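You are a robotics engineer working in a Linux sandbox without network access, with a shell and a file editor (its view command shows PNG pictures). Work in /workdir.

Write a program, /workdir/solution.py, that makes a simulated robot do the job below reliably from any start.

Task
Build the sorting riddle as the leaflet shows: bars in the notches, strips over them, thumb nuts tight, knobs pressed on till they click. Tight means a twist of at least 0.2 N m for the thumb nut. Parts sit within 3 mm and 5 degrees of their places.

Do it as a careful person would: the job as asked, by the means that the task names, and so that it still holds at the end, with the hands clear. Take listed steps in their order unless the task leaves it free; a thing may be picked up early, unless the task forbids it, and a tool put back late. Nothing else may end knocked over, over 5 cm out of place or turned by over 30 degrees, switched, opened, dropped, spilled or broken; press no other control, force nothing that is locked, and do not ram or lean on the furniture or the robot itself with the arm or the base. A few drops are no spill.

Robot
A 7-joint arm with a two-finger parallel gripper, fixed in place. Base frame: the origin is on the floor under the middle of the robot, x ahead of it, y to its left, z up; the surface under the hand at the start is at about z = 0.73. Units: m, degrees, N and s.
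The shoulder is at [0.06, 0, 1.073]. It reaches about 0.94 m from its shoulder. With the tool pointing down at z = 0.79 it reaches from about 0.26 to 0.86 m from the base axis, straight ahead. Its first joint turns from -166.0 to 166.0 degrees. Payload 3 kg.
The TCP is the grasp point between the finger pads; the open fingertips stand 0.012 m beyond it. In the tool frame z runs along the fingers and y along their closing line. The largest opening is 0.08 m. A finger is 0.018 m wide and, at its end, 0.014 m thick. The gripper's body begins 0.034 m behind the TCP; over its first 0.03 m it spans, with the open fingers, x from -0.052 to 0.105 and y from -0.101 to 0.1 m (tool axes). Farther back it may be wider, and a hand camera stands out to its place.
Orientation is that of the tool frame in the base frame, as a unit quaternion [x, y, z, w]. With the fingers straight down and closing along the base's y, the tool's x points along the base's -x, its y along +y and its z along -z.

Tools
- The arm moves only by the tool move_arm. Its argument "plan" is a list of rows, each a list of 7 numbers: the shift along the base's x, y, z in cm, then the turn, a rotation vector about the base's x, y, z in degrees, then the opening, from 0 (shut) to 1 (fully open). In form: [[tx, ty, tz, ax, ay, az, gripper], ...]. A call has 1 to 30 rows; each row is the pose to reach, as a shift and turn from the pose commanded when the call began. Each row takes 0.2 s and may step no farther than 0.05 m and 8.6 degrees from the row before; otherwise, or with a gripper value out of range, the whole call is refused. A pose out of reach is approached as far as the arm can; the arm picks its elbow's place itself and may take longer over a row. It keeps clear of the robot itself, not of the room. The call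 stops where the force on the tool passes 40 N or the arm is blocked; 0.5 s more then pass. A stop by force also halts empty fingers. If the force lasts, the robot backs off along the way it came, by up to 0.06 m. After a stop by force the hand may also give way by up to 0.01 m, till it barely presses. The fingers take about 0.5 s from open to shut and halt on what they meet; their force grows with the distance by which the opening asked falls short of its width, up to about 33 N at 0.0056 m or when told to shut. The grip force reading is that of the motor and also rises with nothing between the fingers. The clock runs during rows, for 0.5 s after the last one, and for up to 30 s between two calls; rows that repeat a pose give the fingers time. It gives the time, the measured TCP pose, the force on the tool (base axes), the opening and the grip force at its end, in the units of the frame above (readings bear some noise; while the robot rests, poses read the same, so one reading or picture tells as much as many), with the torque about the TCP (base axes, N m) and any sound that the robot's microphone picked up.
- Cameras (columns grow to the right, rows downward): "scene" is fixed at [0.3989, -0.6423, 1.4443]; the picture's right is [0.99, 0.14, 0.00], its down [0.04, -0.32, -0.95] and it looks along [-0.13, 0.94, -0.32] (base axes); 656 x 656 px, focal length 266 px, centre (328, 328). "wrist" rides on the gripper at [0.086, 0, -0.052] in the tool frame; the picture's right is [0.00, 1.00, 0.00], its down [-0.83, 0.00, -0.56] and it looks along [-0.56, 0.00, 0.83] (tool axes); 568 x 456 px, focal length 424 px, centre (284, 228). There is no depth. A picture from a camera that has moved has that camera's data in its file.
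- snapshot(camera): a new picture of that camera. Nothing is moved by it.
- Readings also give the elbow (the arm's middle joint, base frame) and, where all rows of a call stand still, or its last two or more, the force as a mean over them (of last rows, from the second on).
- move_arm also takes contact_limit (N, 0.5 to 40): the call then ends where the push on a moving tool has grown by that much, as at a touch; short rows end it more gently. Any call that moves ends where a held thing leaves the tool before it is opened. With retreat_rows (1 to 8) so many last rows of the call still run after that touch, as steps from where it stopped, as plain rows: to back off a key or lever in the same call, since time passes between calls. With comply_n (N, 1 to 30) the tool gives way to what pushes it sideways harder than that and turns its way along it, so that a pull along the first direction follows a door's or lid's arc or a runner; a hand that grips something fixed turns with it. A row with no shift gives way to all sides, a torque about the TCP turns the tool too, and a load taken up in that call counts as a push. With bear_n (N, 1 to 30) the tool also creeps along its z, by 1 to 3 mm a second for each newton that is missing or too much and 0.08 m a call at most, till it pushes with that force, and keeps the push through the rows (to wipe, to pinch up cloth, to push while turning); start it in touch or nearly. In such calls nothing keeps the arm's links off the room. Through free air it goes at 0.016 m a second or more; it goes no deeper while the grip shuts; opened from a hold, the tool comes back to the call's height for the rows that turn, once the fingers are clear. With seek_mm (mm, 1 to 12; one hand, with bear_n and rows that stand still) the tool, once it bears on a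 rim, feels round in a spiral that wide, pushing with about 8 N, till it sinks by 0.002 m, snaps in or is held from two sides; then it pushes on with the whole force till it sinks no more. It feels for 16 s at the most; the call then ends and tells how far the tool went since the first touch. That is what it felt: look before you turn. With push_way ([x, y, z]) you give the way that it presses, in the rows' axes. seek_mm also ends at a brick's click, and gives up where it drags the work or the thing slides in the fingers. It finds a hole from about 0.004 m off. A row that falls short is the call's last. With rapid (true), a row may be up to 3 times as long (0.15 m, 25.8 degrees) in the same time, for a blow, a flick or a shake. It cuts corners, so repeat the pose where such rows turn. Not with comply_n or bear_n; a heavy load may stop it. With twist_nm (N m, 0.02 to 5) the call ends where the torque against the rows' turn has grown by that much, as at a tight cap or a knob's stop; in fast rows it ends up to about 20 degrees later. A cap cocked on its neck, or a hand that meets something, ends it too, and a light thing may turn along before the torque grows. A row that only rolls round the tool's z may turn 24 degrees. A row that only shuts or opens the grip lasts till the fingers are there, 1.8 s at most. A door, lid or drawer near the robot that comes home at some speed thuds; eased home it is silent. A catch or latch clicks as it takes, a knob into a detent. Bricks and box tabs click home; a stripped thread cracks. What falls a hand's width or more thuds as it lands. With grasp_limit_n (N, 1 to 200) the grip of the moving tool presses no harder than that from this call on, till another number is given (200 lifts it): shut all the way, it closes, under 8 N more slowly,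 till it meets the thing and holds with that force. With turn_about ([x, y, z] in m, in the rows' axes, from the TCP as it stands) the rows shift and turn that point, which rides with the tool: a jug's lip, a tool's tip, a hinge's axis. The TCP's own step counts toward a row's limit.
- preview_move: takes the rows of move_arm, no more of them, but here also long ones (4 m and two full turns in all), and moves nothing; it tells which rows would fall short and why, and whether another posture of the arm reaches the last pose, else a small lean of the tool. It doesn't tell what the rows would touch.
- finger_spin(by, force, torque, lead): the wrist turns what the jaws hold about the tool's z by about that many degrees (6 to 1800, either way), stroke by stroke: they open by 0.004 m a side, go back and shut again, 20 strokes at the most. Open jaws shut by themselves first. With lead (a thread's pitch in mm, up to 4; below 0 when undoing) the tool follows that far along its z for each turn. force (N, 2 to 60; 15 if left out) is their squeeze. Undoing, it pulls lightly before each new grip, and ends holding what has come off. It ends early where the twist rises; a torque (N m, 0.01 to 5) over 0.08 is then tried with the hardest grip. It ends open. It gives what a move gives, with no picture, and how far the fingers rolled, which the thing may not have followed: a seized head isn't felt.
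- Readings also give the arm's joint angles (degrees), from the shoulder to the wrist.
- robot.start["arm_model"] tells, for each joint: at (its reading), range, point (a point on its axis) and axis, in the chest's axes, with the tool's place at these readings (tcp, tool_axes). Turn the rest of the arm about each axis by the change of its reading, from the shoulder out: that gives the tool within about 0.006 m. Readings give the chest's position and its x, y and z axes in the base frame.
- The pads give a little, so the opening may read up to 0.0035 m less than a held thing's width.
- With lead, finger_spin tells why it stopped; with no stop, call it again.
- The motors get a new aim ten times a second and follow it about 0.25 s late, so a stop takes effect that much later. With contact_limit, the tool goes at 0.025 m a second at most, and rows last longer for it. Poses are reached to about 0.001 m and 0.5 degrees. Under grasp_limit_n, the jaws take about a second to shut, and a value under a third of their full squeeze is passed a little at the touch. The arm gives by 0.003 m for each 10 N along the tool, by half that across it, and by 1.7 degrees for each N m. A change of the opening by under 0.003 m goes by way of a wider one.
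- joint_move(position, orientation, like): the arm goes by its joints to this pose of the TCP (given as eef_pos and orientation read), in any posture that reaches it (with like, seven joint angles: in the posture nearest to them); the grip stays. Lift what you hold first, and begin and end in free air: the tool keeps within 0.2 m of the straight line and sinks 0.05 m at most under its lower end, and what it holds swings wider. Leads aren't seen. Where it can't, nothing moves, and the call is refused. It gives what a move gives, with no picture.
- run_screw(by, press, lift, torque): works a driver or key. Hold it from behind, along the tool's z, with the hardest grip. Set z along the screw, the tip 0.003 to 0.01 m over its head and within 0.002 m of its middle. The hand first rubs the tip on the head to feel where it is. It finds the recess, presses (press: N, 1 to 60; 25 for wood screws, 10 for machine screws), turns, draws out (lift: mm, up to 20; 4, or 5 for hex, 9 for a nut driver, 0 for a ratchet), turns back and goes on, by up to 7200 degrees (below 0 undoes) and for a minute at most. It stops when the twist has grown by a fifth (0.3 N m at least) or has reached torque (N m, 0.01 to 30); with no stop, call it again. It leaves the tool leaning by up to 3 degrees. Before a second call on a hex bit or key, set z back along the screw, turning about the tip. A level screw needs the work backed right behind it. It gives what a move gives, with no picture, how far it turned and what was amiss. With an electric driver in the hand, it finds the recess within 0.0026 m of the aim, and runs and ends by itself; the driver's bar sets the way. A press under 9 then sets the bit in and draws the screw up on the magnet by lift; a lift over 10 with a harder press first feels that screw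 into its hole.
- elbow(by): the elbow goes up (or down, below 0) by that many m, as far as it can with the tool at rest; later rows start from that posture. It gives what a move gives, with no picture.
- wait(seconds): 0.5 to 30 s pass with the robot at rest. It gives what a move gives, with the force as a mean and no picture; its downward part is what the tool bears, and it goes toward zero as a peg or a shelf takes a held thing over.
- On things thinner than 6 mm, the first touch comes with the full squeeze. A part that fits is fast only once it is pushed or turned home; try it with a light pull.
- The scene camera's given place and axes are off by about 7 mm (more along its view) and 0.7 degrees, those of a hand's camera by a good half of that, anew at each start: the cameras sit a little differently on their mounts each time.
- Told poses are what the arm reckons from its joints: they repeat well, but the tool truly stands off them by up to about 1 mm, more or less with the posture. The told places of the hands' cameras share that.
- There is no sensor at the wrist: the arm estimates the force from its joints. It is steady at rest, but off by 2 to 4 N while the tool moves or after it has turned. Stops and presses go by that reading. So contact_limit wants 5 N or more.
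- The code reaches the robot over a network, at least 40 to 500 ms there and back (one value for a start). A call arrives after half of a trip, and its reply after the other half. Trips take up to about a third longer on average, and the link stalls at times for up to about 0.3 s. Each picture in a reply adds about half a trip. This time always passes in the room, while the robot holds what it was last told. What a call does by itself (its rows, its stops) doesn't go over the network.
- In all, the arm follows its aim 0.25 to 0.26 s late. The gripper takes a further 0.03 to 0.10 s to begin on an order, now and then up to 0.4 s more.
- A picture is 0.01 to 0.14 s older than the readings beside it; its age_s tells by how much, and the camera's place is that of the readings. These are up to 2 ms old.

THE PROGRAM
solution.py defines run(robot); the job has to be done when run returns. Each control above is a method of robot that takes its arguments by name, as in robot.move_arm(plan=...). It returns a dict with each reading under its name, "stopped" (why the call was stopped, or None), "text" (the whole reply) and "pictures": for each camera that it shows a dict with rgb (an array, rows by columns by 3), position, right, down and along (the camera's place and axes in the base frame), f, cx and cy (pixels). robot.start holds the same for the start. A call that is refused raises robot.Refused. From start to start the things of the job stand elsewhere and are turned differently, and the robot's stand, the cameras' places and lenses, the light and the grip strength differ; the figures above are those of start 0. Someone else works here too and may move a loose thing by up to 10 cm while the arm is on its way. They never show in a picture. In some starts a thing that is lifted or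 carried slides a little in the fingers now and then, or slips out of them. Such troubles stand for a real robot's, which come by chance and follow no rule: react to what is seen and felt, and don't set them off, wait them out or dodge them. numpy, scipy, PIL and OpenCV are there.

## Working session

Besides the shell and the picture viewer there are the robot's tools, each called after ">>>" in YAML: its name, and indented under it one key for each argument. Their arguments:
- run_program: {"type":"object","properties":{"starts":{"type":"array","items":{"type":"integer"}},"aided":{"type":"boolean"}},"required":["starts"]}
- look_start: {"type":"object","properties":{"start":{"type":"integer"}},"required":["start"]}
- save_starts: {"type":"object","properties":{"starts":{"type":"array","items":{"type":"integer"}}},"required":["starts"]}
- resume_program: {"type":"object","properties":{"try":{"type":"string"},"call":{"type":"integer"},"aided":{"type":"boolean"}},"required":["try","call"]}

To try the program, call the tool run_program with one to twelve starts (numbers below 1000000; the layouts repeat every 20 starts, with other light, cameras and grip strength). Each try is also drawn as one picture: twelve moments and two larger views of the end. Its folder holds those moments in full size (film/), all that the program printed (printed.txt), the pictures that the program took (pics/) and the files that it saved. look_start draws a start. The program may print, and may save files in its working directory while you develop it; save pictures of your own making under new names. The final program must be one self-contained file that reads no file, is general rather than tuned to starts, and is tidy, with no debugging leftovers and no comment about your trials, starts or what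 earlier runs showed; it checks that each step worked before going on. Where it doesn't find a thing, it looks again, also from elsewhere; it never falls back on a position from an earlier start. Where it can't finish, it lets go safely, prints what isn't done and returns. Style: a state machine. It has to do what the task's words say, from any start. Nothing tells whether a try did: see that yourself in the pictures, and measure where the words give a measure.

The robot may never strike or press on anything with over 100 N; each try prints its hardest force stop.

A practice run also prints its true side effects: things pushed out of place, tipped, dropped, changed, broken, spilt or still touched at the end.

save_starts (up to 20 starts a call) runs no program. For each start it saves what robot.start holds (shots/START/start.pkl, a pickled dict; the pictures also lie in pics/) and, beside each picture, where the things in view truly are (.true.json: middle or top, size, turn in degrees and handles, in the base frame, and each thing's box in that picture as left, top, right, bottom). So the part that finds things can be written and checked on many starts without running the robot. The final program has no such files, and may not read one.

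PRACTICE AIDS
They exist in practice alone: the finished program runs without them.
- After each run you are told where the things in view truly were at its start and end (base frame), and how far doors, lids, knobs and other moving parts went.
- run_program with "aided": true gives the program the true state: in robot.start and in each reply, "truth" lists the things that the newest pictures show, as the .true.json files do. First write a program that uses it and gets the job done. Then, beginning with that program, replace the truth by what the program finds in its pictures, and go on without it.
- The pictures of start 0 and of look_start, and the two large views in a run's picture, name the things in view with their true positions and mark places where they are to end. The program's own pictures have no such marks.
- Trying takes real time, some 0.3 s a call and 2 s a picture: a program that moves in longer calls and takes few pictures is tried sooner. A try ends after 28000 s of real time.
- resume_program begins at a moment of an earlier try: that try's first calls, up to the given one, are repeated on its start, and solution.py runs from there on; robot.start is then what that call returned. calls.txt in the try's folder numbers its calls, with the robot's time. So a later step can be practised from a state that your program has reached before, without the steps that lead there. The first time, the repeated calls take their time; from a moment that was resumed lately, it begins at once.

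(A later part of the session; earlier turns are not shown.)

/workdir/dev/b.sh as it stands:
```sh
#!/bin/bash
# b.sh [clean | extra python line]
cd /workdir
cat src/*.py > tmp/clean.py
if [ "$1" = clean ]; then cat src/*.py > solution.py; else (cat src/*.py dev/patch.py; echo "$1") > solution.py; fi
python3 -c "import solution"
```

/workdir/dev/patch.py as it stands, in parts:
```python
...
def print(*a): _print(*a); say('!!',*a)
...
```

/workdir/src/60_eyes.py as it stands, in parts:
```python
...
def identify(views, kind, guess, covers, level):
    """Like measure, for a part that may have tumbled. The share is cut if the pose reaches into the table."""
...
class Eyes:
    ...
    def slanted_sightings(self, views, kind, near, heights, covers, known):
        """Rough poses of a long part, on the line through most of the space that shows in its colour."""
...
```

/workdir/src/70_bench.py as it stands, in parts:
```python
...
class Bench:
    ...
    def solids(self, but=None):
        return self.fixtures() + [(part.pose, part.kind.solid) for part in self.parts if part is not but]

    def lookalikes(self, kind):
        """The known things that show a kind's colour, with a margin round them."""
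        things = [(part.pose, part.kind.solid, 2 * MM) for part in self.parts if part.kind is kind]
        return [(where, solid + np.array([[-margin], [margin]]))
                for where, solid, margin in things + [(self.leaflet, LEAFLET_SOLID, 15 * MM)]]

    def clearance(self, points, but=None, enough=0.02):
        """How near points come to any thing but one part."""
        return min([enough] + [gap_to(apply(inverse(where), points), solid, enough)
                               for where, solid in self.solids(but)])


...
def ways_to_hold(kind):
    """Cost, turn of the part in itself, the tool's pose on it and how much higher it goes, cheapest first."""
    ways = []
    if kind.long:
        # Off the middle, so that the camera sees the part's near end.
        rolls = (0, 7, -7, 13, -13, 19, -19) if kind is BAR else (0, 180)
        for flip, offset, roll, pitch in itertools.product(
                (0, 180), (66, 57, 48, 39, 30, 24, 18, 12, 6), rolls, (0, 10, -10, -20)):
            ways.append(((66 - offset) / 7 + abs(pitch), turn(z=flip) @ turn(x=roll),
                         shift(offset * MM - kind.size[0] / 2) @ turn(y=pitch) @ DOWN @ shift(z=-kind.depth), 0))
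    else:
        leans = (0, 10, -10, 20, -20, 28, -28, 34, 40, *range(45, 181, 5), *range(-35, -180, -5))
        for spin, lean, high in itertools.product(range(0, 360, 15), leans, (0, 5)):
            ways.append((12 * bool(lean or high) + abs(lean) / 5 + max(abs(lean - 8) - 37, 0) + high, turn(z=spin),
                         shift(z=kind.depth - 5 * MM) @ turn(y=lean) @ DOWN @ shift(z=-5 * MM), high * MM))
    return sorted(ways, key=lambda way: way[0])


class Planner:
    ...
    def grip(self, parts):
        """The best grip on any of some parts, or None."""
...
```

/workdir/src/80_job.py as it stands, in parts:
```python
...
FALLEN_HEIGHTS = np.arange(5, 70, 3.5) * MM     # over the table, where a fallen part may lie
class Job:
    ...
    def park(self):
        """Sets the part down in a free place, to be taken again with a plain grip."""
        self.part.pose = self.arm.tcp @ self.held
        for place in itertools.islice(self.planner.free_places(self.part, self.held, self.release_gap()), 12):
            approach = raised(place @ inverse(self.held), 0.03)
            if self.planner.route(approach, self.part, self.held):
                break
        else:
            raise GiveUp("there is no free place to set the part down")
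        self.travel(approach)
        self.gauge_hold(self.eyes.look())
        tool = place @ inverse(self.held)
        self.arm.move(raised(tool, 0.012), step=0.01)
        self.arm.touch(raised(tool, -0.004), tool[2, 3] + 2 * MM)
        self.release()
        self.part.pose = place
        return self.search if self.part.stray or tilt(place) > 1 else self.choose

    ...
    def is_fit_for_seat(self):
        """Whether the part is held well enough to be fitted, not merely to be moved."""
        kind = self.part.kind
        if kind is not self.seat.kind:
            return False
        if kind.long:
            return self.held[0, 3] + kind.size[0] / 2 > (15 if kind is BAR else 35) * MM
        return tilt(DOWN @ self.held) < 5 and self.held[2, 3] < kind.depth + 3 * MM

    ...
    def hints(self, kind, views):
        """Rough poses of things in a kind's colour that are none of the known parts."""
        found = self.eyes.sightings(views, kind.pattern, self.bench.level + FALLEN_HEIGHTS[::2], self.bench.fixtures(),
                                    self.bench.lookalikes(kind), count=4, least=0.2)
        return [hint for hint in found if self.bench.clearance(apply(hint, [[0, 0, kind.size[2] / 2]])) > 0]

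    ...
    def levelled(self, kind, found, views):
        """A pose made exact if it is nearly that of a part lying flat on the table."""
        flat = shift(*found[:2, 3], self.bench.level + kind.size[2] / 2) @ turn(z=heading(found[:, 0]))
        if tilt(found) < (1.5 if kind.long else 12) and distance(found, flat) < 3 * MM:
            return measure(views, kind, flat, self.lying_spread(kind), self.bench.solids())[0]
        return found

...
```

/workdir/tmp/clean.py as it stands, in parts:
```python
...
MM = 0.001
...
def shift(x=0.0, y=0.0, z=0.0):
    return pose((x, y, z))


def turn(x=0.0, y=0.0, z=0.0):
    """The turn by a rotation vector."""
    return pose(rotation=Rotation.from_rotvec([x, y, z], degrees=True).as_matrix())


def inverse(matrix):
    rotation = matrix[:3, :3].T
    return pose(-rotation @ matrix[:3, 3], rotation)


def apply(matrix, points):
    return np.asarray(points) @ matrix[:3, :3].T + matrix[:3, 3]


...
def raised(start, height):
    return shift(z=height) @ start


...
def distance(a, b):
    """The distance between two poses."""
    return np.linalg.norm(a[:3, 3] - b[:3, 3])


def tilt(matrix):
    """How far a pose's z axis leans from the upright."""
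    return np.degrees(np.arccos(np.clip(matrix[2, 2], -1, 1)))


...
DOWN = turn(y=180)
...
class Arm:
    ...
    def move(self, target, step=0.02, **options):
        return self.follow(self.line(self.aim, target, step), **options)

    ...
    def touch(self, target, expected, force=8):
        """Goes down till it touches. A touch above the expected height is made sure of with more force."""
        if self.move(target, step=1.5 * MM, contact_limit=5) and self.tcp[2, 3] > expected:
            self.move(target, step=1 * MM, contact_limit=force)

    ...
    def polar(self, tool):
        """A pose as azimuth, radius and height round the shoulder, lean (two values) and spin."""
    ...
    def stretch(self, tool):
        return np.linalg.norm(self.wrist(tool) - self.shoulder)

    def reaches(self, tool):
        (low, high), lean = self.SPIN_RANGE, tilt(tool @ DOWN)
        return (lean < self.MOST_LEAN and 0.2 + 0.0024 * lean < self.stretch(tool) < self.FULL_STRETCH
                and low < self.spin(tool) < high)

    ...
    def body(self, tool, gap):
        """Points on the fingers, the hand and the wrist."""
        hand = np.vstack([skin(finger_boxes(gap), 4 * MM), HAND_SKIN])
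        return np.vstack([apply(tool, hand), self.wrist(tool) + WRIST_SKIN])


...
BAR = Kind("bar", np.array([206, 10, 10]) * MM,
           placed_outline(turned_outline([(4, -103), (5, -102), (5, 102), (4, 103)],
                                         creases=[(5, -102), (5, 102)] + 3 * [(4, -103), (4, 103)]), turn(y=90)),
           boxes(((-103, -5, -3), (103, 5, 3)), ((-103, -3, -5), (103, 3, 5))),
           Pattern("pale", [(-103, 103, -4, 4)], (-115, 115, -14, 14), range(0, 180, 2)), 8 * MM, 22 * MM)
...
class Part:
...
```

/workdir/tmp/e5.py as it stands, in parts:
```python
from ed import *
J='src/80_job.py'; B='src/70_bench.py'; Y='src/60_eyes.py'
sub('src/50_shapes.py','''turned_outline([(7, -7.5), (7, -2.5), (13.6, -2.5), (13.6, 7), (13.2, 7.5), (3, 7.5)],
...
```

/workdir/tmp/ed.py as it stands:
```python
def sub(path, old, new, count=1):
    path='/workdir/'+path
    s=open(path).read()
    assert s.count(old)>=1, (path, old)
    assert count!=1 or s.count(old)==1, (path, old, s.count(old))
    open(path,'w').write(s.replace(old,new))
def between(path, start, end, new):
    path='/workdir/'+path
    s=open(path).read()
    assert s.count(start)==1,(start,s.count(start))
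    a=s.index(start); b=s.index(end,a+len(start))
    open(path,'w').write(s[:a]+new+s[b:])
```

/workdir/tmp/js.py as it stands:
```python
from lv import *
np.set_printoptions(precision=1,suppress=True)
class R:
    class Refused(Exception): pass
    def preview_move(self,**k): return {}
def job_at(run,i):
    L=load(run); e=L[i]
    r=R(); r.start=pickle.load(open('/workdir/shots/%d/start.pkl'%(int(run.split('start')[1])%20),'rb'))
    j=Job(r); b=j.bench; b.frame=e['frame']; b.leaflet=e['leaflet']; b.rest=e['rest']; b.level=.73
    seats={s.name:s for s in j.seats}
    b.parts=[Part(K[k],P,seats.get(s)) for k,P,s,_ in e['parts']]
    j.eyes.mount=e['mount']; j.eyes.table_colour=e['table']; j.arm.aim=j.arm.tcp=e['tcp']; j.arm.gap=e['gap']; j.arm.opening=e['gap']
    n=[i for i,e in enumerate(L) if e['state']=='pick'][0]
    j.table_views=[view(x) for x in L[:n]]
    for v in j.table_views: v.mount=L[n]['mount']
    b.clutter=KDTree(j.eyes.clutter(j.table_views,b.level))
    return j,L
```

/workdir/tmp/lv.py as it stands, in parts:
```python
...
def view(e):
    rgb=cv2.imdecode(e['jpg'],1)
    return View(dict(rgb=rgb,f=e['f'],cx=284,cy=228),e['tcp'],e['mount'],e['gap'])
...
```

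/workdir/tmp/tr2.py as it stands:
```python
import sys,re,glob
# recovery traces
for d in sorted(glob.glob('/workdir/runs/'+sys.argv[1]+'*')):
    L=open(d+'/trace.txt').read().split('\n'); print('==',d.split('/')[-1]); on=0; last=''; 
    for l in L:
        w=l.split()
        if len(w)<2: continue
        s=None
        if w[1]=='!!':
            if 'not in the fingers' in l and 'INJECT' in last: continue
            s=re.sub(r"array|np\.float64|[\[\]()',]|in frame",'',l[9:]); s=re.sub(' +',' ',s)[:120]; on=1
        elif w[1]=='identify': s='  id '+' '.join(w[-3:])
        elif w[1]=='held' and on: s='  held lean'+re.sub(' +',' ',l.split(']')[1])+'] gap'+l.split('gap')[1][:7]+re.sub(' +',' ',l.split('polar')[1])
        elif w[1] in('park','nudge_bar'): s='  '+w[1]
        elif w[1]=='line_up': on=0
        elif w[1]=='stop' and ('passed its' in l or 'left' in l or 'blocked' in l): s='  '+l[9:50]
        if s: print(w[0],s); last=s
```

View /workdir/tmp/o.png

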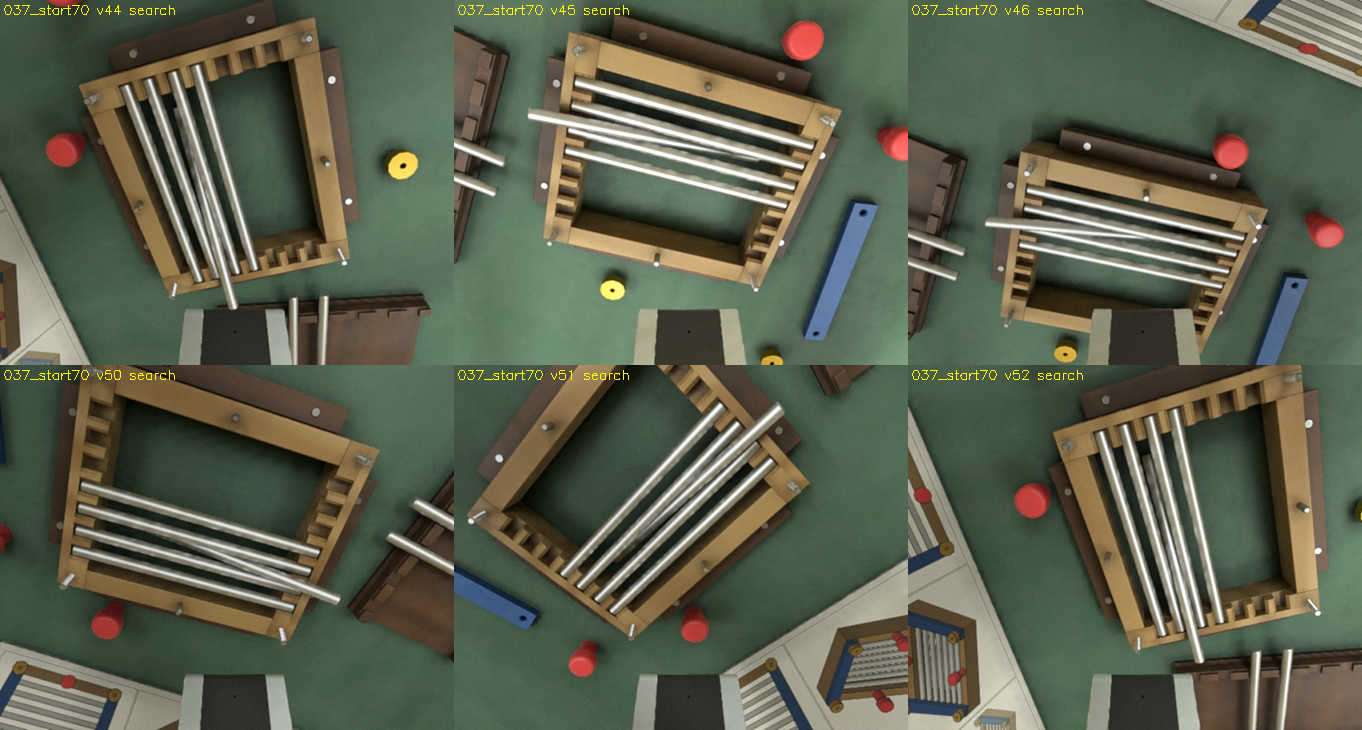

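```bash
cd /workdir/tmp && cat > g70.py <<'E'
from js import *
j,L=job_at('037_start70',35)
for i in range(34,60):
    if len(L[i]['parts'])==15: print(i,L[i]['state'])
j,L=job_at('037_start70',34)
# re-identify
views=[view(L[i]) for i in (32,33,34)]
h=j.hints(BAR,views)
g=j.eyes.slanted_sightings(views,BAR,h[0][:2,3],j.bench.level+FALLEN_HEIGHTS,j.bench.solids(),j.bench.lookalikes(BAR))
P,sh=max((identify(views,BAR,x,j.bench.solids(),.73) for x in g),key=lambda r:r[1]); print(apply(inverse(j.bench.frame)@P,BAR.ends)*1000,sh)
part=Part(BAR,P); j.bench.parts.append(part)
for flip in (0,180):
  for off in (6,12,24,182,194,200):
    for pitch in (0,10,-10):
        tool=P@turn(z=flip)@shift(off*MM-.103)@turn(y=pitch)@DOWN@shift(z=-.008)
        b=j.arm.body(tool,.017)
        print(flip,off,pitch,j.arm.reaches(tool),j.arm.polar(tool)[3:],'%.3f'%j.arm.stretch(tool),'clear %.1f'%(j.bench.clearance(b,part)*1000))
E
python3 g70.py
```

```text
[[-70.8 -31.9   2.7]
 [129.1 -31.8  52.2]] 0.6452867261797236
0 6 0 True [13.7 -2.1 80.9] 0.587 clear 0.0
0 6 10 True [ 3.9 -0.6 80.8] 0.590 clear 0.0
0 6 -10 True [23.6 -3.7 81. ] 0.588 clear 0.0
0 12 0 True [13.7 -2.2 80.4] 0.587 clear 0.0
0 12 10 True [ 3.9 -0.6 80.3] 0.590 clear 0.0
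0 12 -10 True [23.6 -3.9 80.5] 0.588 clear 0.0
0 24 0 True [13.7 -2.5 79.4] 0.588 clear 0.0
0 24 10 True [ 3.8 -0.7 79.3] 0.592 clear 0.0
0 24 -10 True [23.5 -4.3 79.6] 0.588 clear 0.0
0 182 0 True [12.8 -5.3 67.2] 0.615 clear 5.3
0 182 10 True [ 3.6 -1.5 67.2] 0.626 clear 6.8
0 182 -10 True [22.1 -9.1 67.3] 0.607 clear 4.1
0 194 0 True [12.8 -5.5 66.4] 0.619 clear 8.2
0 194 10 True [ 3.6 -1.5 66.3] 0.630 clear 9.7
0 194 -10 True [21.9 -9.5 66.5] 0.610 clear 7.0
0 200 0 True [12.7 -5.6 66. ] 0.621 clear 10.3
0 200 10 True [ 3.6 -1.5 65.9] 0.632 clear 11.4
0 200 -10 True [21.9 -9.6 66.1] 0.612 clear 9.6
180 6 0 False [  12.7   -5.6 -114. ] 0.621 clear 10.3
180 6 10 False [  21.9   -9.6 -113.9] 0.612 clear 9.6
180 6 -10 False [   3.6   -1.5 -114.1] 0.632 clear 11.4
180 12 0 False [  12.8   -5.5 -113.6] 0.619 clear 8.2
180 12 10 False [  21.9   -9.5 -113.5] 0.610 clear 7.0
180 12 -10 False [   3.6   -1.5 -113.7] 0.630 clear 9.7
180 24 0 False [  12.8   -5.3 -112.8] 0.615 clear 5.3
180 24 10 False [  22.1   -9.1 -112.7] 0.607 clear 4.1
180 24 -10 False [   3.6   -1.5 -112.8] 0.626 clear 6.8
180 182 0 False [  13.7   -2.5 -100.6] 0.588 clear 0.0
180 182 10 False [  23.5   -4.3 -100.4] 0.588 clear 0.0
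180 182 -10 False [   3.8   -0.7 -100.7] 0.592 clear 0.0
180 194 0 True [ 13.7  -2.2 -99.6] 0.587 clear 0.0
180 194 10 True [ 23.6  -3.9 -99.5] 0.588 clear 0.0
180 194 -10 True [  3.9  -0.6 -99.7] 0.590 clear 0.0
180 200 0 True [ 13.7  -2.1 -99.1] 0.587 clear 0.0
180 200 10 True [ 23.6  -3.7 -99. ] 0.588 clear 0.0
180 200 -10 True [  3.9  -0.6 -99.2] 0.590 clear 0.0
```

```bash
cd /workdir && python3 - <<'E'
import sys; sys.path.insert(0,'tmp')
from ed import *
between('src/70_bench.py','''        # Off the middle, so that''','''    else:
        leans''','''        # Off the middle, so that the camera sees the part's near end; by its far end only as a last resort.
        rolls = (0, 7, -7, 13, -13, 19, -19) if kind is BAR else (0, 180)
        offsets = (66, 57, 48, 39, 30, 24, 18, 12, 6, kind.size[0] / MM - 24, kind.size[0] / MM - 12)
        for flip, offset, roll, pitch in itertools.product((0, 180), offsets, rolls, (0, 10, -10, -20)):
            ways.append((max((66 - offset) / 7, (offset - 66) / 3) + abs(pitch), turn(z=flip) @ turn(x=roll),
                         shift(offset * MM - kind.size[0] / 2) @ turn(y=pitch) @ DOWN @ shift(z=-kind.depth), 0))
''')
sub('src/80_job.py','''            return self.held[0, 3] + kind.size[0] / 2 > (15 if kind is BAR else 35) * MM''',
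'''            return (15 if kind is BAR else 35) * MM < self.held[0, 3] + kind.size[0] / 2 < 90 * MM''')
E
dev/b.sh "INJECT={'bar':.3,'clamp strip':.6}; NASTY=.4; QUICK=1; STOP_AT='start_nut'
$(cat dev/inject.py)"; cd tmp; cat >> g70.py <<'E'
g=j.planner.grip([part]); print(g.hold[:3,3]*1000,g.jaws)
E
python3 g70.py | tail -1
```

```text
[79.  0.  8.] 0.022
```

>>> run_program:
  starts: [61,67,70,44,53]
  aided: true

```text
start 61: the program ran to its end; ended at 558 s after 352 calls; force stops 0; side effects: riddle nut4 is still touched; picture: runs/038_start61/film.png
truly, at the start (base frame, m): aluminium bar middle [0.501, 0.175, 0.753], turned 0.0 degrees; aluminium bar middle [0.535, 0.178, 0.753], turned 0.0 degrees; aluminium bar middle [0.568, 0.182, 0.753], turned 0.0 degrees; aluminium bar middle [0.602, 0.185, 0.753], turned 0.0 degrees; aluminium bar middle [0.636, 0.189, 0.753], turned 0.0 degrees; aluminium bar middle [0.67, 0.192, 0.753], turned 0.0 degrees; aluminium bar middle [0.704, 0.195, 0.753], turned 0.0 degrees; clamp strip middle [0.405, -0.078, 0.735], turned 69.0 degrees; clamp strip middle [0.488, -0.528, 0.735], turned 38.0 degrees; thumb nut middle [0.768, -0.271, 0.737], turned 20.0 degrees; thumb nut middle [0.789, -0.331, 0.737], turned 106.0 degrees; thumb nut middle [0.479, -0.246, 0.737], turned 22.0 degrees; thumb nut middle [0.453, -0.412, 0.737], turned 3.0 degrees; red knob middle [0.742, -0.431, 0.747], turned -162.0 degrees; red knob middle [0.567, -0.289, 0.747], turned -118.0 degrees; bar rest middle [0.602, 0.185, 0.741], turned -84.0 degrees
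truly, at the end (base frame, m): aluminium bar middle [0.638, -0.12, 0.76], turned -141.0 degrees; aluminium bar middle [0.618, -0.121, 0.761], turned 0.0 degrees; aluminium bar middle [0.658, -0.12, 0.761], turned 0.0 degrees; aluminium bar middle [0.599, -0.121, 0.76], turned 104.0 degrees; aluminium bar middle [0.578, -0.12, 0.761], turned 0.0 degrees; aluminium bar middle [0.678, -0.119, 0.761], turned 0.0 degrees; aluminium bar middle [0.558, -0.12, 0.761], turned 0.0 degrees; clamp strip middle [0.618, -0.02, 0.771], turned 180.0 degrees; clamp strip middle [0.619, -0.22, 0.771], turned 0.0 degrees; thumb nut middle [0.768, -0.271, 0.737], turned 20.0 degrees; thumb nut middle [0.789, -0.331, 0.737], turned 106.0 degrees; thumb nut middle [0.479, -0.246, 0.737], turned 22.0 degrees; thumb nut middle [0.533, -0.02, 0.8], turned 48.0 degrees; red knob middle [0.742, -0.431, 0.747], turned -162.0 degrees; red knob middle [0.567, -0.289, 0.747], turned -118.0 degrees; riddle frame middle [0.618, -0.12, 0.757], turned -90.0 degrees
bar 2: the part is not in the fingers
The riddle is built.
real 458 s

start 67: the program ran to its end; ended at 940 s after 503 calls; force stops 1, the hardest at 40 N; side effects: riddle nut3 is still touched; picture: runs/038_start67/film.png
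truly, at the start (base frame, m): aluminium bar middle [0.241, 0.576, 0.753], turned 0.0 degrees; aluminium bar middle [0.275, 0.582, 0.753], turned 0.0 degrees; aluminium bar middle [0.308, 0.589, 0.753], turned 0.0 degrees; aluminium bar middle [0.341, 0.596, 0.753], turned 0.0 degrees; aluminium bar middle [0.375, 0.603, 0.753], turned 0.0 degrees; aluminium bar middle [0.408, 0.61, 0.753], turned 0.0 degrees; aluminium bar middle [0.441, 0.617, 0.753], turned 0.0 degrees; clamp strip middle [0.66, 0.26, 0.735], turned 43.0 degrees; clamp strip middle [0.749, 0.256, 0.735], turned 43.0 degrees; thumb nut middle [0.442, 0.259, 0.737], turned -100.0 degrees; thumb nut middle [0.925, 0.149, 0.737], turned 68.0 degrees; thumb nut middle [0.549, 0.051, 0.737], turned 21.0 degrees; thumb nut middle [0.774, 0.192, 0.737], turned 48.0 degrees; red knob middle [0.875, 0.25, 0.747], turned -150.0 degrees; red knob middle [0.664, 0.111, 0.747], turned 80.0 degrees; riddle frame middle [0.557, 0.387, 0.757], turned -45.0 degrees
truly, at the end (base frame, m): aluminium bar middle [0.515, 0.345, 0.761], turned 45.0 degrees; aluminium bar middle [0.529, 0.359, 0.761], turned 45.0 degrees; aluminium bar middle [0.571, 0.402, 0.761], turned 45.0 degrees; aluminium bar middle [0.585, 0.416, 0.761], turned 45.0 degrees; aluminium bar middle [0.543, 0.374, 0.761], turned 45.0 degrees; aluminium bar middle [0.558, 0.387, 0.761], turned 45.0 degrees; aluminium bar middle [0.6, 0.43, 0.761], turned -135.0 degrees; clamp strip middle [0.628, 0.317, 0.771], turned -135.0 degrees; clamp strip middle [0.487, 0.459, 0.771], turned -135.0 degrees; thumb nut middle [0.925, 0.149, 0.737], turned 68.0 degrees; thumb nut middle [0.426, 0.398, 0.8], turned 75.0 degrees; thumb nut middle [0.774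, 0.192, 0.737], turned 48.0 degrees; red knob middle [0.875, 0.25, 0.747], turned -150.0 degrees; red knob middle [0.664, 0.111, 0.747], turned 80.0 degrees; riddle frame middle [0.557, 0.388, 0.757], turned -45.0 degrees; bar rest middle [0.341, 0.596, 0.741], turned -78.0 degrees
bar 2: the part is not in the fingers
bar 4: the part is not in the fingers
bar 7: the part is not in the fingers
thumb nut 1: the part is not in the fingers
The riddle is built.
real 777 s

start 70: the program ran to its end; ended at 1669 s after 778 calls; force stops 0; side effects: riddle nut2 is still touched; picture: runs/038_start70/film.png
truly, at the start (base frame, m): aluminium bar middle [0.076, 0.66, 0.753], turned 0.0 degrees; aluminium bar middle [0.104, 0.68, 0.753], turned 0.0 degrees; aluminium bar middle [0.132, 0.699, 0.753], turned 0.0 degrees; aluminium bar middle [0.16, 0.718, 0.753], turned 0.0 degrees; aluminium bar middle [0.188, 0.738, 0.753], turned 0.0 degrees; aluminium bar middle [0.216, 0.757, 0.753], turned 0.0 degrees; aluminium bar middle [0.244, 0.777, 0.753], turned 0.0 degrees; clamp strip middle [0.468, 0.362, 0.735], turned 53.0 degrees; clamp strip middle [0.556, 0.124, 0.735], turned 28.0 degrees; thumb nut middle [0.724, 0.462, 0.737], turned -130.0 degrees; thumb nut middle [0.351, 0.279, 0.737], turned -117.0 degrees; thumb nut middle [0.742, 0.375, 0.737], turned 158.0 degrees; thumb nut middle [0.242, 0.476, 0.737], turned 55.0 degrees; red knob middle [0.521, 0.616, 0.747], turned -114.0 degrees; red knob middle [0.567, 0.494, 0.747], turned 43.0 degrees
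truly, at the end (base frame, m): aluminium bar middle [0.423, 0.607, 0.761], turned 45.0 degrees; aluminium bar middle [0.38, 0.564, 0.761], turned 45.0 degrees; aluminium bar middle [0.366, 0.551, 0.761], turned 45.0 degrees; aluminium bar middle [0.337, 0.523, 0.76], turned -53.0 degrees; aluminium bar middle [0.352, 0.536, 0.761], turned 45.0 degrees; aluminium bar middle [0.409, 0.593, 0.761], turned 45.0 degrees; aluminium bar middle [0.395, 0.578, 0.761], turned -135.0 degrees; clamp strip middle [0.451, 0.494, 0.771], turned 45.0 degrees; clamp strip middle [0.31, 0.636, 0.771], turned 45.0 degrees; thumb nut middle [0.724, 0.462, 0.737], turned -130.0 degrees; thumb nut middle [0.249, 0.574, 0.801], turned -87.0 degrees; thumb nut middle [0.742, 0.375, 0.737], turned 158.0 degrees; thumb nut middle [0.242, 0.476, 0.737], turned 55.0 degrees; red knob middle [0.521, 0.616, 0.747], turned -114.0 degrees; red knob middle [0.567, 0.498, 0.747], turned 43.0 degrees; riddle frame middle [0.38, 0.564, 0.757], turned -45.0 degrees
clamp strip 2: the part is not in the fingers
The riddle is built.
real 1267 s

start 44: the program ran to its end; ended at 1089 s after 499 calls; force stops 0; side effects: riddle nut4 is still touched; picture: runs/038_start44/film.png
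truly, at the start (base frame, m): aluminium bar middle [0.196, 0.61, 0.753], turned 0.0 degrees; aluminium bar middle [0.213, 0.639, 0.753], turned 0.0 degrees; aluminium bar middle [0.231, 0.668, 0.753], turned 0.0 degrees; aluminium bar middle [0.248, 0.697, 0.753], turned 0.0 degrees; aluminium bar middle [0.266, 0.726, 0.753], turned 0.0 degrees; aluminium bar middle [0.283, 0.755, 0.753], turned 0.0 degrees; aluminium bar middle [0.301, 0.785, 0.753], turned 0.0 degrees; clamp strip middle [0.329, 0.404, 0.735], turned 148.0 degrees; clamp strip middle [0.469, 0.222, 0.735], turned -82.0 degrees; thumb nut middle [0.773, 0.318, 0.737], turned -53.0 degrees; thumb nut middle [0.58, 0.367, 0.737], turned -152.0 degrees; thumb nut middle [0.631, 0.399, 0.737], turned -169.0 degrees; thumb nut middle [0.523, 0.31, 0.737], turned 23.0 degrees; red knob middle [0.673, 0.47, 0.747], turned 122.0 degrees; red knob middle [0.658, 0.309, 0.747], turned 10.0 degrees
truly, at the end (base frame, m): aluminium bar middle [0.493, 0.536, 0.76], turned -71.0 degrees; aluminium bar middle [0.451, 0.494, 0.76], turned -64.0 degrees; aluminium bar middle [0.437, 0.48, 0.76], turned -107.0 degrees; aluminium bar middle [0.48, 0.522, 0.76], turned -173.0 degrees; aluminium bar middle [0.465, 0.508, 0.76], turned -135.0 degrees; aluminium bar middle [0.423, 0.465, 0.76], turned 165.0 degrees; aluminium bar middle [0.409, 0.451, 0.76], turned -82.0 degrees; clamp strip middle [0.522, 0.423, 0.771], turned -135.0 degrees; clamp strip middle [0.38, 0.564, 0.771], turned -135.0 degrees; thumb nut middle [0.773, 0.318, 0.737], turned -53.0 degrees; thumb nut middle [0.58, 0.367, 0.737], turned -152.0 degrees; thumb nut middle [0.631, 0.399, 0.737], turned -169.0 degrees; thumb nut middle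 [0.319, 0.504, 0.801], turned 52.0 degrees; red knob middle [0.673, 0.47, 0.747], turned 122.0 degrees; red knob middle [0.658, 0.309, 0.747], turned 10.0 degrees; riddle frame middle [0.451, 0.494, 0.757], turned -45.0 degrees
bar 3: the part is not in the fingers
bar 7: the part is not in the fingers
clamp strip 1: the part is not in the fingers
clamp strip 2: the part is not in the fingers
clamp strip 2: no grip is in reach and clear
The riddle is built.
real 821 s

start 53: the program ran to its end; ended at 585 s after 359 calls; force stops 0; side effects: riddle nut3 is still touched; picture: runs/038_start53/film.png
truly, at the start (base frame, m): aluminium bar middle [0.483, 0.467, 0.753], turned 0.0 degrees; aluminium bar middle [0.517, 0.471, 0.753], turned 0.0 degrees; aluminium bar middle [0.551, 0.476, 0.753], turned 0.0 degrees; aluminium bar middle [0.584, 0.48, 0.753], turned 0.0 degrees; aluminium bar middle [0.618, 0.484, 0.753], turned 0.0 degrees; aluminium bar middle [0.652, 0.489, 0.753], turned 0.0 degrees; aluminium bar middle [0.685, 0.493, 0.753], turned 0.0 degrees; clamp strip middle [0.592, 0.006, 0.735], turned -175.0 degrees; clamp strip middle [0.754, 0.041, 0.735], turned 83.0 degrees; thumb nut middle [0.621, -0.16, 0.737], turned 62.0 degrees; thumb nut middle [0.567, -0.14, 0.737], turned 61.0 degrees; thumb nut middle [0.424, -0.046, 0.737], turned -69.0 degrees; thumb nut middle [0.837, -0.157, 0.737], turned 32.0 degrees; red knob middle [0.719, -0.227, 0.747], turned 44.0 degrees; red knob middle [0.574, -0.219, 0.747], turned -167.0 degrees; riddle frame middle [0.618, 0.18, 0.757], turned -90.0 degrees
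truly, at the end (base frame, m): aluminium bar middle [0.598, 0.18, 0.76], turned 174.0 degrees; aluminium bar middle [0.578, 0.179, 0.76], turned 118.0 degrees; aluminium bar middle [0.558, 0.18, 0.76], turned 142.0 degrees; aluminium bar middle [0.638, 0.18, 0.76], turned -139.0 degrees; aluminium bar middle [0.618, 0.179, 0.76], turned 126.0 degrees; aluminium bar middle [0.679, 0.18, 0.76], turned -125.0 degrees; aluminium bar middle [0.658, 0.18, 0.76], turned -111.0 degrees; clamp strip middle [0.618, 0.079, 0.771], turned 180.0 degrees; clamp strip middle [0.618, 0.28, 0.771], turned 180.0 degrees; thumb nut middle [0.621, -0.16, 0.737], turned 62.0 degrees; thumb nut middle [0.567, -0.14, 0.737], turned 61.0 degrees; thumb nut middle [0.532, 0.28, 0.799], turned -39.0 degrees; thumb nut middle [0.837, -0.157, 0.737], turned 32.0 degrees; red knob middle [0.719, -0.227, 0.747], turned 44.0 degrees; red knob middle [0.574, -0.219, 0.747], turned -167.0 degrees; riddle frame middle [0.618, 0.18, 0.757], turned -90.0 degrees
clamp strip 1: the part is not in the fingers
clamp strip 2: the part is not in the fingers
The riddle is built.
real 488 s
```

```bash
cd /workdir && python3 tmp/tr2.py 038_start67 | cut -c1-130; grep -n -B8 -A6 "passed its" runs/038_start67/trace.txt | cut -c1-190; python3 tmp/tr2.py 038_start70 | grep -v " id " | cut -c1-130
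```

```text
== 038_start67
156 INJECT bar 2 nasty 8 12
198   id tilt 9 0.96
198   id tilt 9 0.96
198  examine v25 tilt 9 196.9 -45.4 25.4 err 1.7 -0.1 -0.2 tilt 81
216   held lean [ 0. -0.1 0.1] gap 0.0087 [52.6 -7.4 4.8 56.9] stretch 0.597
216   park
229   stop r 1: the force on the tool passed it
264   id tilt 0 0.91
264   id tilt 0 0.90
264  examine v32 tilt 0 302.7 281.3 4.4 err -0.2 0.8 -0.2 tilt 90
282   held lean [ 0.1 -0.2 0.1] gap 0.0084 [73.3 -0.1 -0.1 64.3] stretch 0.328
353 INJECT bar 4 nasty 16 20
396   id tilt 12 0.86
396   id tilt 12 0.86
396  examine v44 tilt 12 -23.8 5.8 24.5 err 0.5 -0.5 -0.1 tilt 79
415   held lean [ 0.1 0. -0.4] gap 0.0087 [ 27.5 -10.6 -4.2 111.3] stretch 0.561
415   park
465   id tilt 0 0.74
465   id tilt 0 0.75
465  examine v51 tilt 0 -405.2 190.5 4.7 err 0.6 -1.1 0. tilt 90
483   held lean [ 0. -0. -0.] gap 0.0084 [-4.8 0. -0.1 32.1] stretch 0.544
590 INJECT bar 7 12 16
632   id tilt 6 0.90
632   id tilt 6 0.90
632  examine v67 tilt 6 162.6 43.2 34.6 err 1.4 -0. -0.1 tilt 84
648   held lean [0.1 0.2 0.1] gap 0.0084 [ 50. -10. -10.3 70.2] stretch 0.462
648   park
695   id tilt 0 0.83
695   id tilt 0 0.83
695  examine v74 tilt 0 302. 285. 4.6 err 0.7 0.9 -0.2 tilt 90
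713   held lean [0.1 0.1 0.2] gap 0.0084 [73.5 -0. -0.1 64.6] stretch 0.324
789   park
864   stop r 8: the held thing left the tool; t
866 thumb nut 1: the part is not in the fingers
898   id tilt 1 0.82
898   id tilt 95 0.42
898   id tilt 60 0.72
898   id tilt 118 0.25
898  examine v93 tilt 0 -230.9 243.5 6.8 err -0.1 -0.9 0.2 tilt 0
930   held lean [ 0.1 0.2 -0.1] gap 0.0255 [ 5.8 0.3 -0. 114. ] stretch 0.421
940 The riddle is built.
44-  198    identify bar v25 n3 [450.7 557.9 755.8] tilt 9 0.96
45-  198 !!  examine v25 tilt 9 in frame [196.9 -45.4  25.4] [('err', array([ 1.7, -0.1, -0.2]), 'tilt', 81)]
46-  198 pick bar 2 t201
47-  212    fit bar v26 n1 [0.2 0.9 0.1] [-0.  0.  0.] 0.98
48-  216    held [-37.1   0.    8.2] [ 0.  -0.1  0.1] gap 0.0087 41.8 polar [52.6 -7.4  4.8 56.9] stretch 0.597
49-  216 park bar 2 t214
50-  223    fit bar v27 n1 [0.2 0.5 0.1] [ 0.   0.1 -0.2] 0.94
51-  227    stop r 11: touch [] [173.3 375.5 742.7] F [-1.  -0.5 -0.5] gap 0.0087
52:  229    stop r 1: the force on the tool passed its limit at 40 N (the readings are from after the stop) [] [172.2 375.1 742.7] F [-1.7 -3.5  2.3] gap 0.0143
53-  232 search bar 2 t226
54-  264    identify bar v32 n3 [144.8 401.8 734.7] tilt 0 0.91
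55-  264    identify bar v32 n3 [144.8 401.8 734.7] tilt 0 0.90
56-  264 !!  examine v32 tilt 0 in frame [302.7 281.3   4.4] [('err', array([-0.2,  0.8, -0.2]), 'tilt', 90)]
57-  264 pick bar 2 t254
58-  277    fit bar v33 n1 [-0.9  0.5 -0. ] [ 0. -0. -0.] 0.96
== 038_start70
427 INJECT clamp strip 2 nasty 17 21
472  examine v47 tilt 17 -150.7 -32.1 28.5 err -0. -0. -0.3 tilt 163
498   held lean [-0.2 0. 0.1] gap 0.0232 [ 48.8 17. -1.5 -57.7] stretch 0.558
498   park
548  examine v54 tilt 11 -310. 109.8 6.4 err -0.9 -0.2 1.7 tilt 180
568   held lean [ 0.3 -0.2 -0.1] gap 0.0232 [28.3 9.4 5.3 31.6] stretch 0.452
568   park
615  examine v61 tilt 11 -310.7 110.9 6.4 
633   held lean [ 0.2 -0.2 0.2] gap 0.0229 [28.1 8.9 5.7 32. ] stretch 0.452
633   park
679  examine v68 tilt 11 -310.3 110.6 5. err -0.3 0.1 0.2 tilt 180
698   held lean [-0.1 -0.3 -0. ] gap 0.0232 [28.2 9.5 5.7 31.5] stretch 0.453
698   park
745  examine v75 tilt 10 -311.2 109.5 5.9 
764   held lean [-0. -0.1 0.2] gap 0.0232 [28.2 9. 5.3 31.9] stretch 0.453
764   park
814  examine v82 tilt 10 -310.6 110.3 5.8 err 0.1 0. 1. tilt 180
836   held lean [ 0.4 -0.1 -0.3] gap 0.0232 [28.3 8.4 5.2 31.9] stretch 0.451
836   park
888  examine v89 tilt 11 -309.5 110.9 6.2 
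908   held lean [-0.2 -0.4 0.4] gap 0.0229 [28.3 9. 5.8 32. ] stretch 0.453
908   park
958  examine v96 tilt 10 -310.5 110.4 5.7 
974 unwind 98.9 19.2 -74.0 -> 35.3 7.0 -1.1
985   held lean [ 0. 0.2 -0.2] gap 0.0232 [28.3 9.1 5. 32. ] stretch 0.451
985   park
1034  examine v103 tilt 11 -312.3 109.5 6.3 
1056   held lean [ 0.3 -0.2 -0.1] gap 0.0232 [28.1 9.2 5.7 32.1] stretch 0.454
1056   park
1105  examine v110 tilt 10 -310.9 110.1 5.4 err -0.5 -0. 0.7 tilt 180
1128   held lean [ 0. -0.4 0.2] gap 0.0232 [28.2 8.3 5.5 31.7] stretch 0.453
1128   park
1178  examine v117 tilt 11 -310.5 110.9 6. err -0.4 -0.3 1.3 tilt 180
1201   held lean [ 0.4 -0.2 -0.1] gap 0.0232 [28.3 8.9 5.3 31.5] stretch 0.452
1201   park
1252  examine v124 tilt 11 -309.9 110.6 5.7 
1274   held lean [ 0.1 -0.4 -0.3] gap 0.0232 [28.3 9.4 5.1 32. ] stretch 0.451
1274   park
1322  examine v131 tilt 11 -309.7 110.3 6.7 err -0.5 -0.3 2. tilt 180
1339 unwind 98.3 19.7 -73.7 -> 36.1 6.9 -1.9
1350   held lean [ 0.1 0. -0.3] gap 0.0232 [28.3 9.2 5.5 32.3] stretch 0.452
1350   park
1398  examine v138 tilt 10 -310. 110.1 5.9 
1420   held lean [ 0.1 -0.5 -0.1] gap 0.0232 [28.3 9.1 5.5 32. ] stretch 0.453
1420   park
1470  examine v145 tilt 10 -309.9 110.9 5.4 err -0.8 0.1 0.7 tilt 180
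1489   held lean [-0.2 0. -0.3] gap 0.0229 [28.3 9.2 5.2 32. ] stretch 0.451
1489   park
1536  examine v152 tilt 10 -310.4 110.1 5.8 err -0.9 -0.6 1. tilt 180
1555   held lean [-0. -0.2 0.1] gap 0.0232 [28.3 9. 5.2 32. ] stretch 0.451
1555   park
1601  examine v159 tilt 0 -310.9 111. 4.7 err -0.2 0.4 -0. tilt 180
1620   held lean [ 0.3 -0.5 -0.2] gap 0.0232 [28.4 -0.3 0.1 31.4] stretch 0.434
1669 The riddle is built.
```

```bash
cd /workdir && python3 - <<'E'
import sys; sys.path.insert(0,'tmp')
from ed import *
sub('src/80_job.py','''        if tilt(found) < (1.5 if kind.long else 12) and distance(found, flat) < 3 * MM:
''','''        level = (tilt(found) < 15 and abs(found[2, 0]) < 0.026) if kind.long else tilt(found) < 12
        if level and distance(found, flat) < 3 * MM:
''')
sub('src/80_job.py','''        self.arm.touch(raised(tool, -0.004), tool[2, 3] + 2 * MM)
''','''        self.arm.touch(raised(tool, -0.004), tool[2, 3] + 2 * MM)
        self.arm.move(raised(self.arm.aim, 1 * MM * self.part.kind.long))
''')
E
awk 'length>120{print FILENAME": "FNR": "length}' src/*.py; python3 -m pyflakes tmp/clean.py 2>&1 | head; dev/b.sh; cat tmp/tr.py
```

```text
src/70_bench.py: 201: 122
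src/80_job.py: 334: 122
python3.13: No module named pyflakes
import sys,re,glob
# compact summary of traces: only what is unusual
for d in sorted(glob.glob('/workdir/runs/'+sys.argv[1]+'*')):
    L=open(d+'/trace.txt').read().split('\n'); print('==',d.split('/')[-1]); state=''; low=[]; tw=[]
    for l in L:
        w=l.split()
        if len(w)<2: continue
        if not l[6]==' ' and w[1]!='!!': state=' '.join(w[1:-1]); 
        if w[1] in('park','nudge_bar','search'): print(l[:110])
        elif w[1]=='!!': print(l[:170])
        elif w[1]=='lowered': low.append(state.split()[1][0]+w[3])
        elif w[1]=='stop' and ('passed its limit' in l or 'blocked' in l or 'left' in l or ('heard' in l and 'press_knob' not in state)): print(l[:200],'<',state)
        elif w[1]=='twist':
            tw.append(w[2])
        elif w[1]=='held' : g=l.split('gap')[1].split()[1]
        elif w[1]=='fit' and state.split()[0] in('pick','check_seat','inspect') and float(w[-1])<.7: print(l[:110],'<',state)
    print('   grip',g,'low',*low,'\n   twist',*tw)
```

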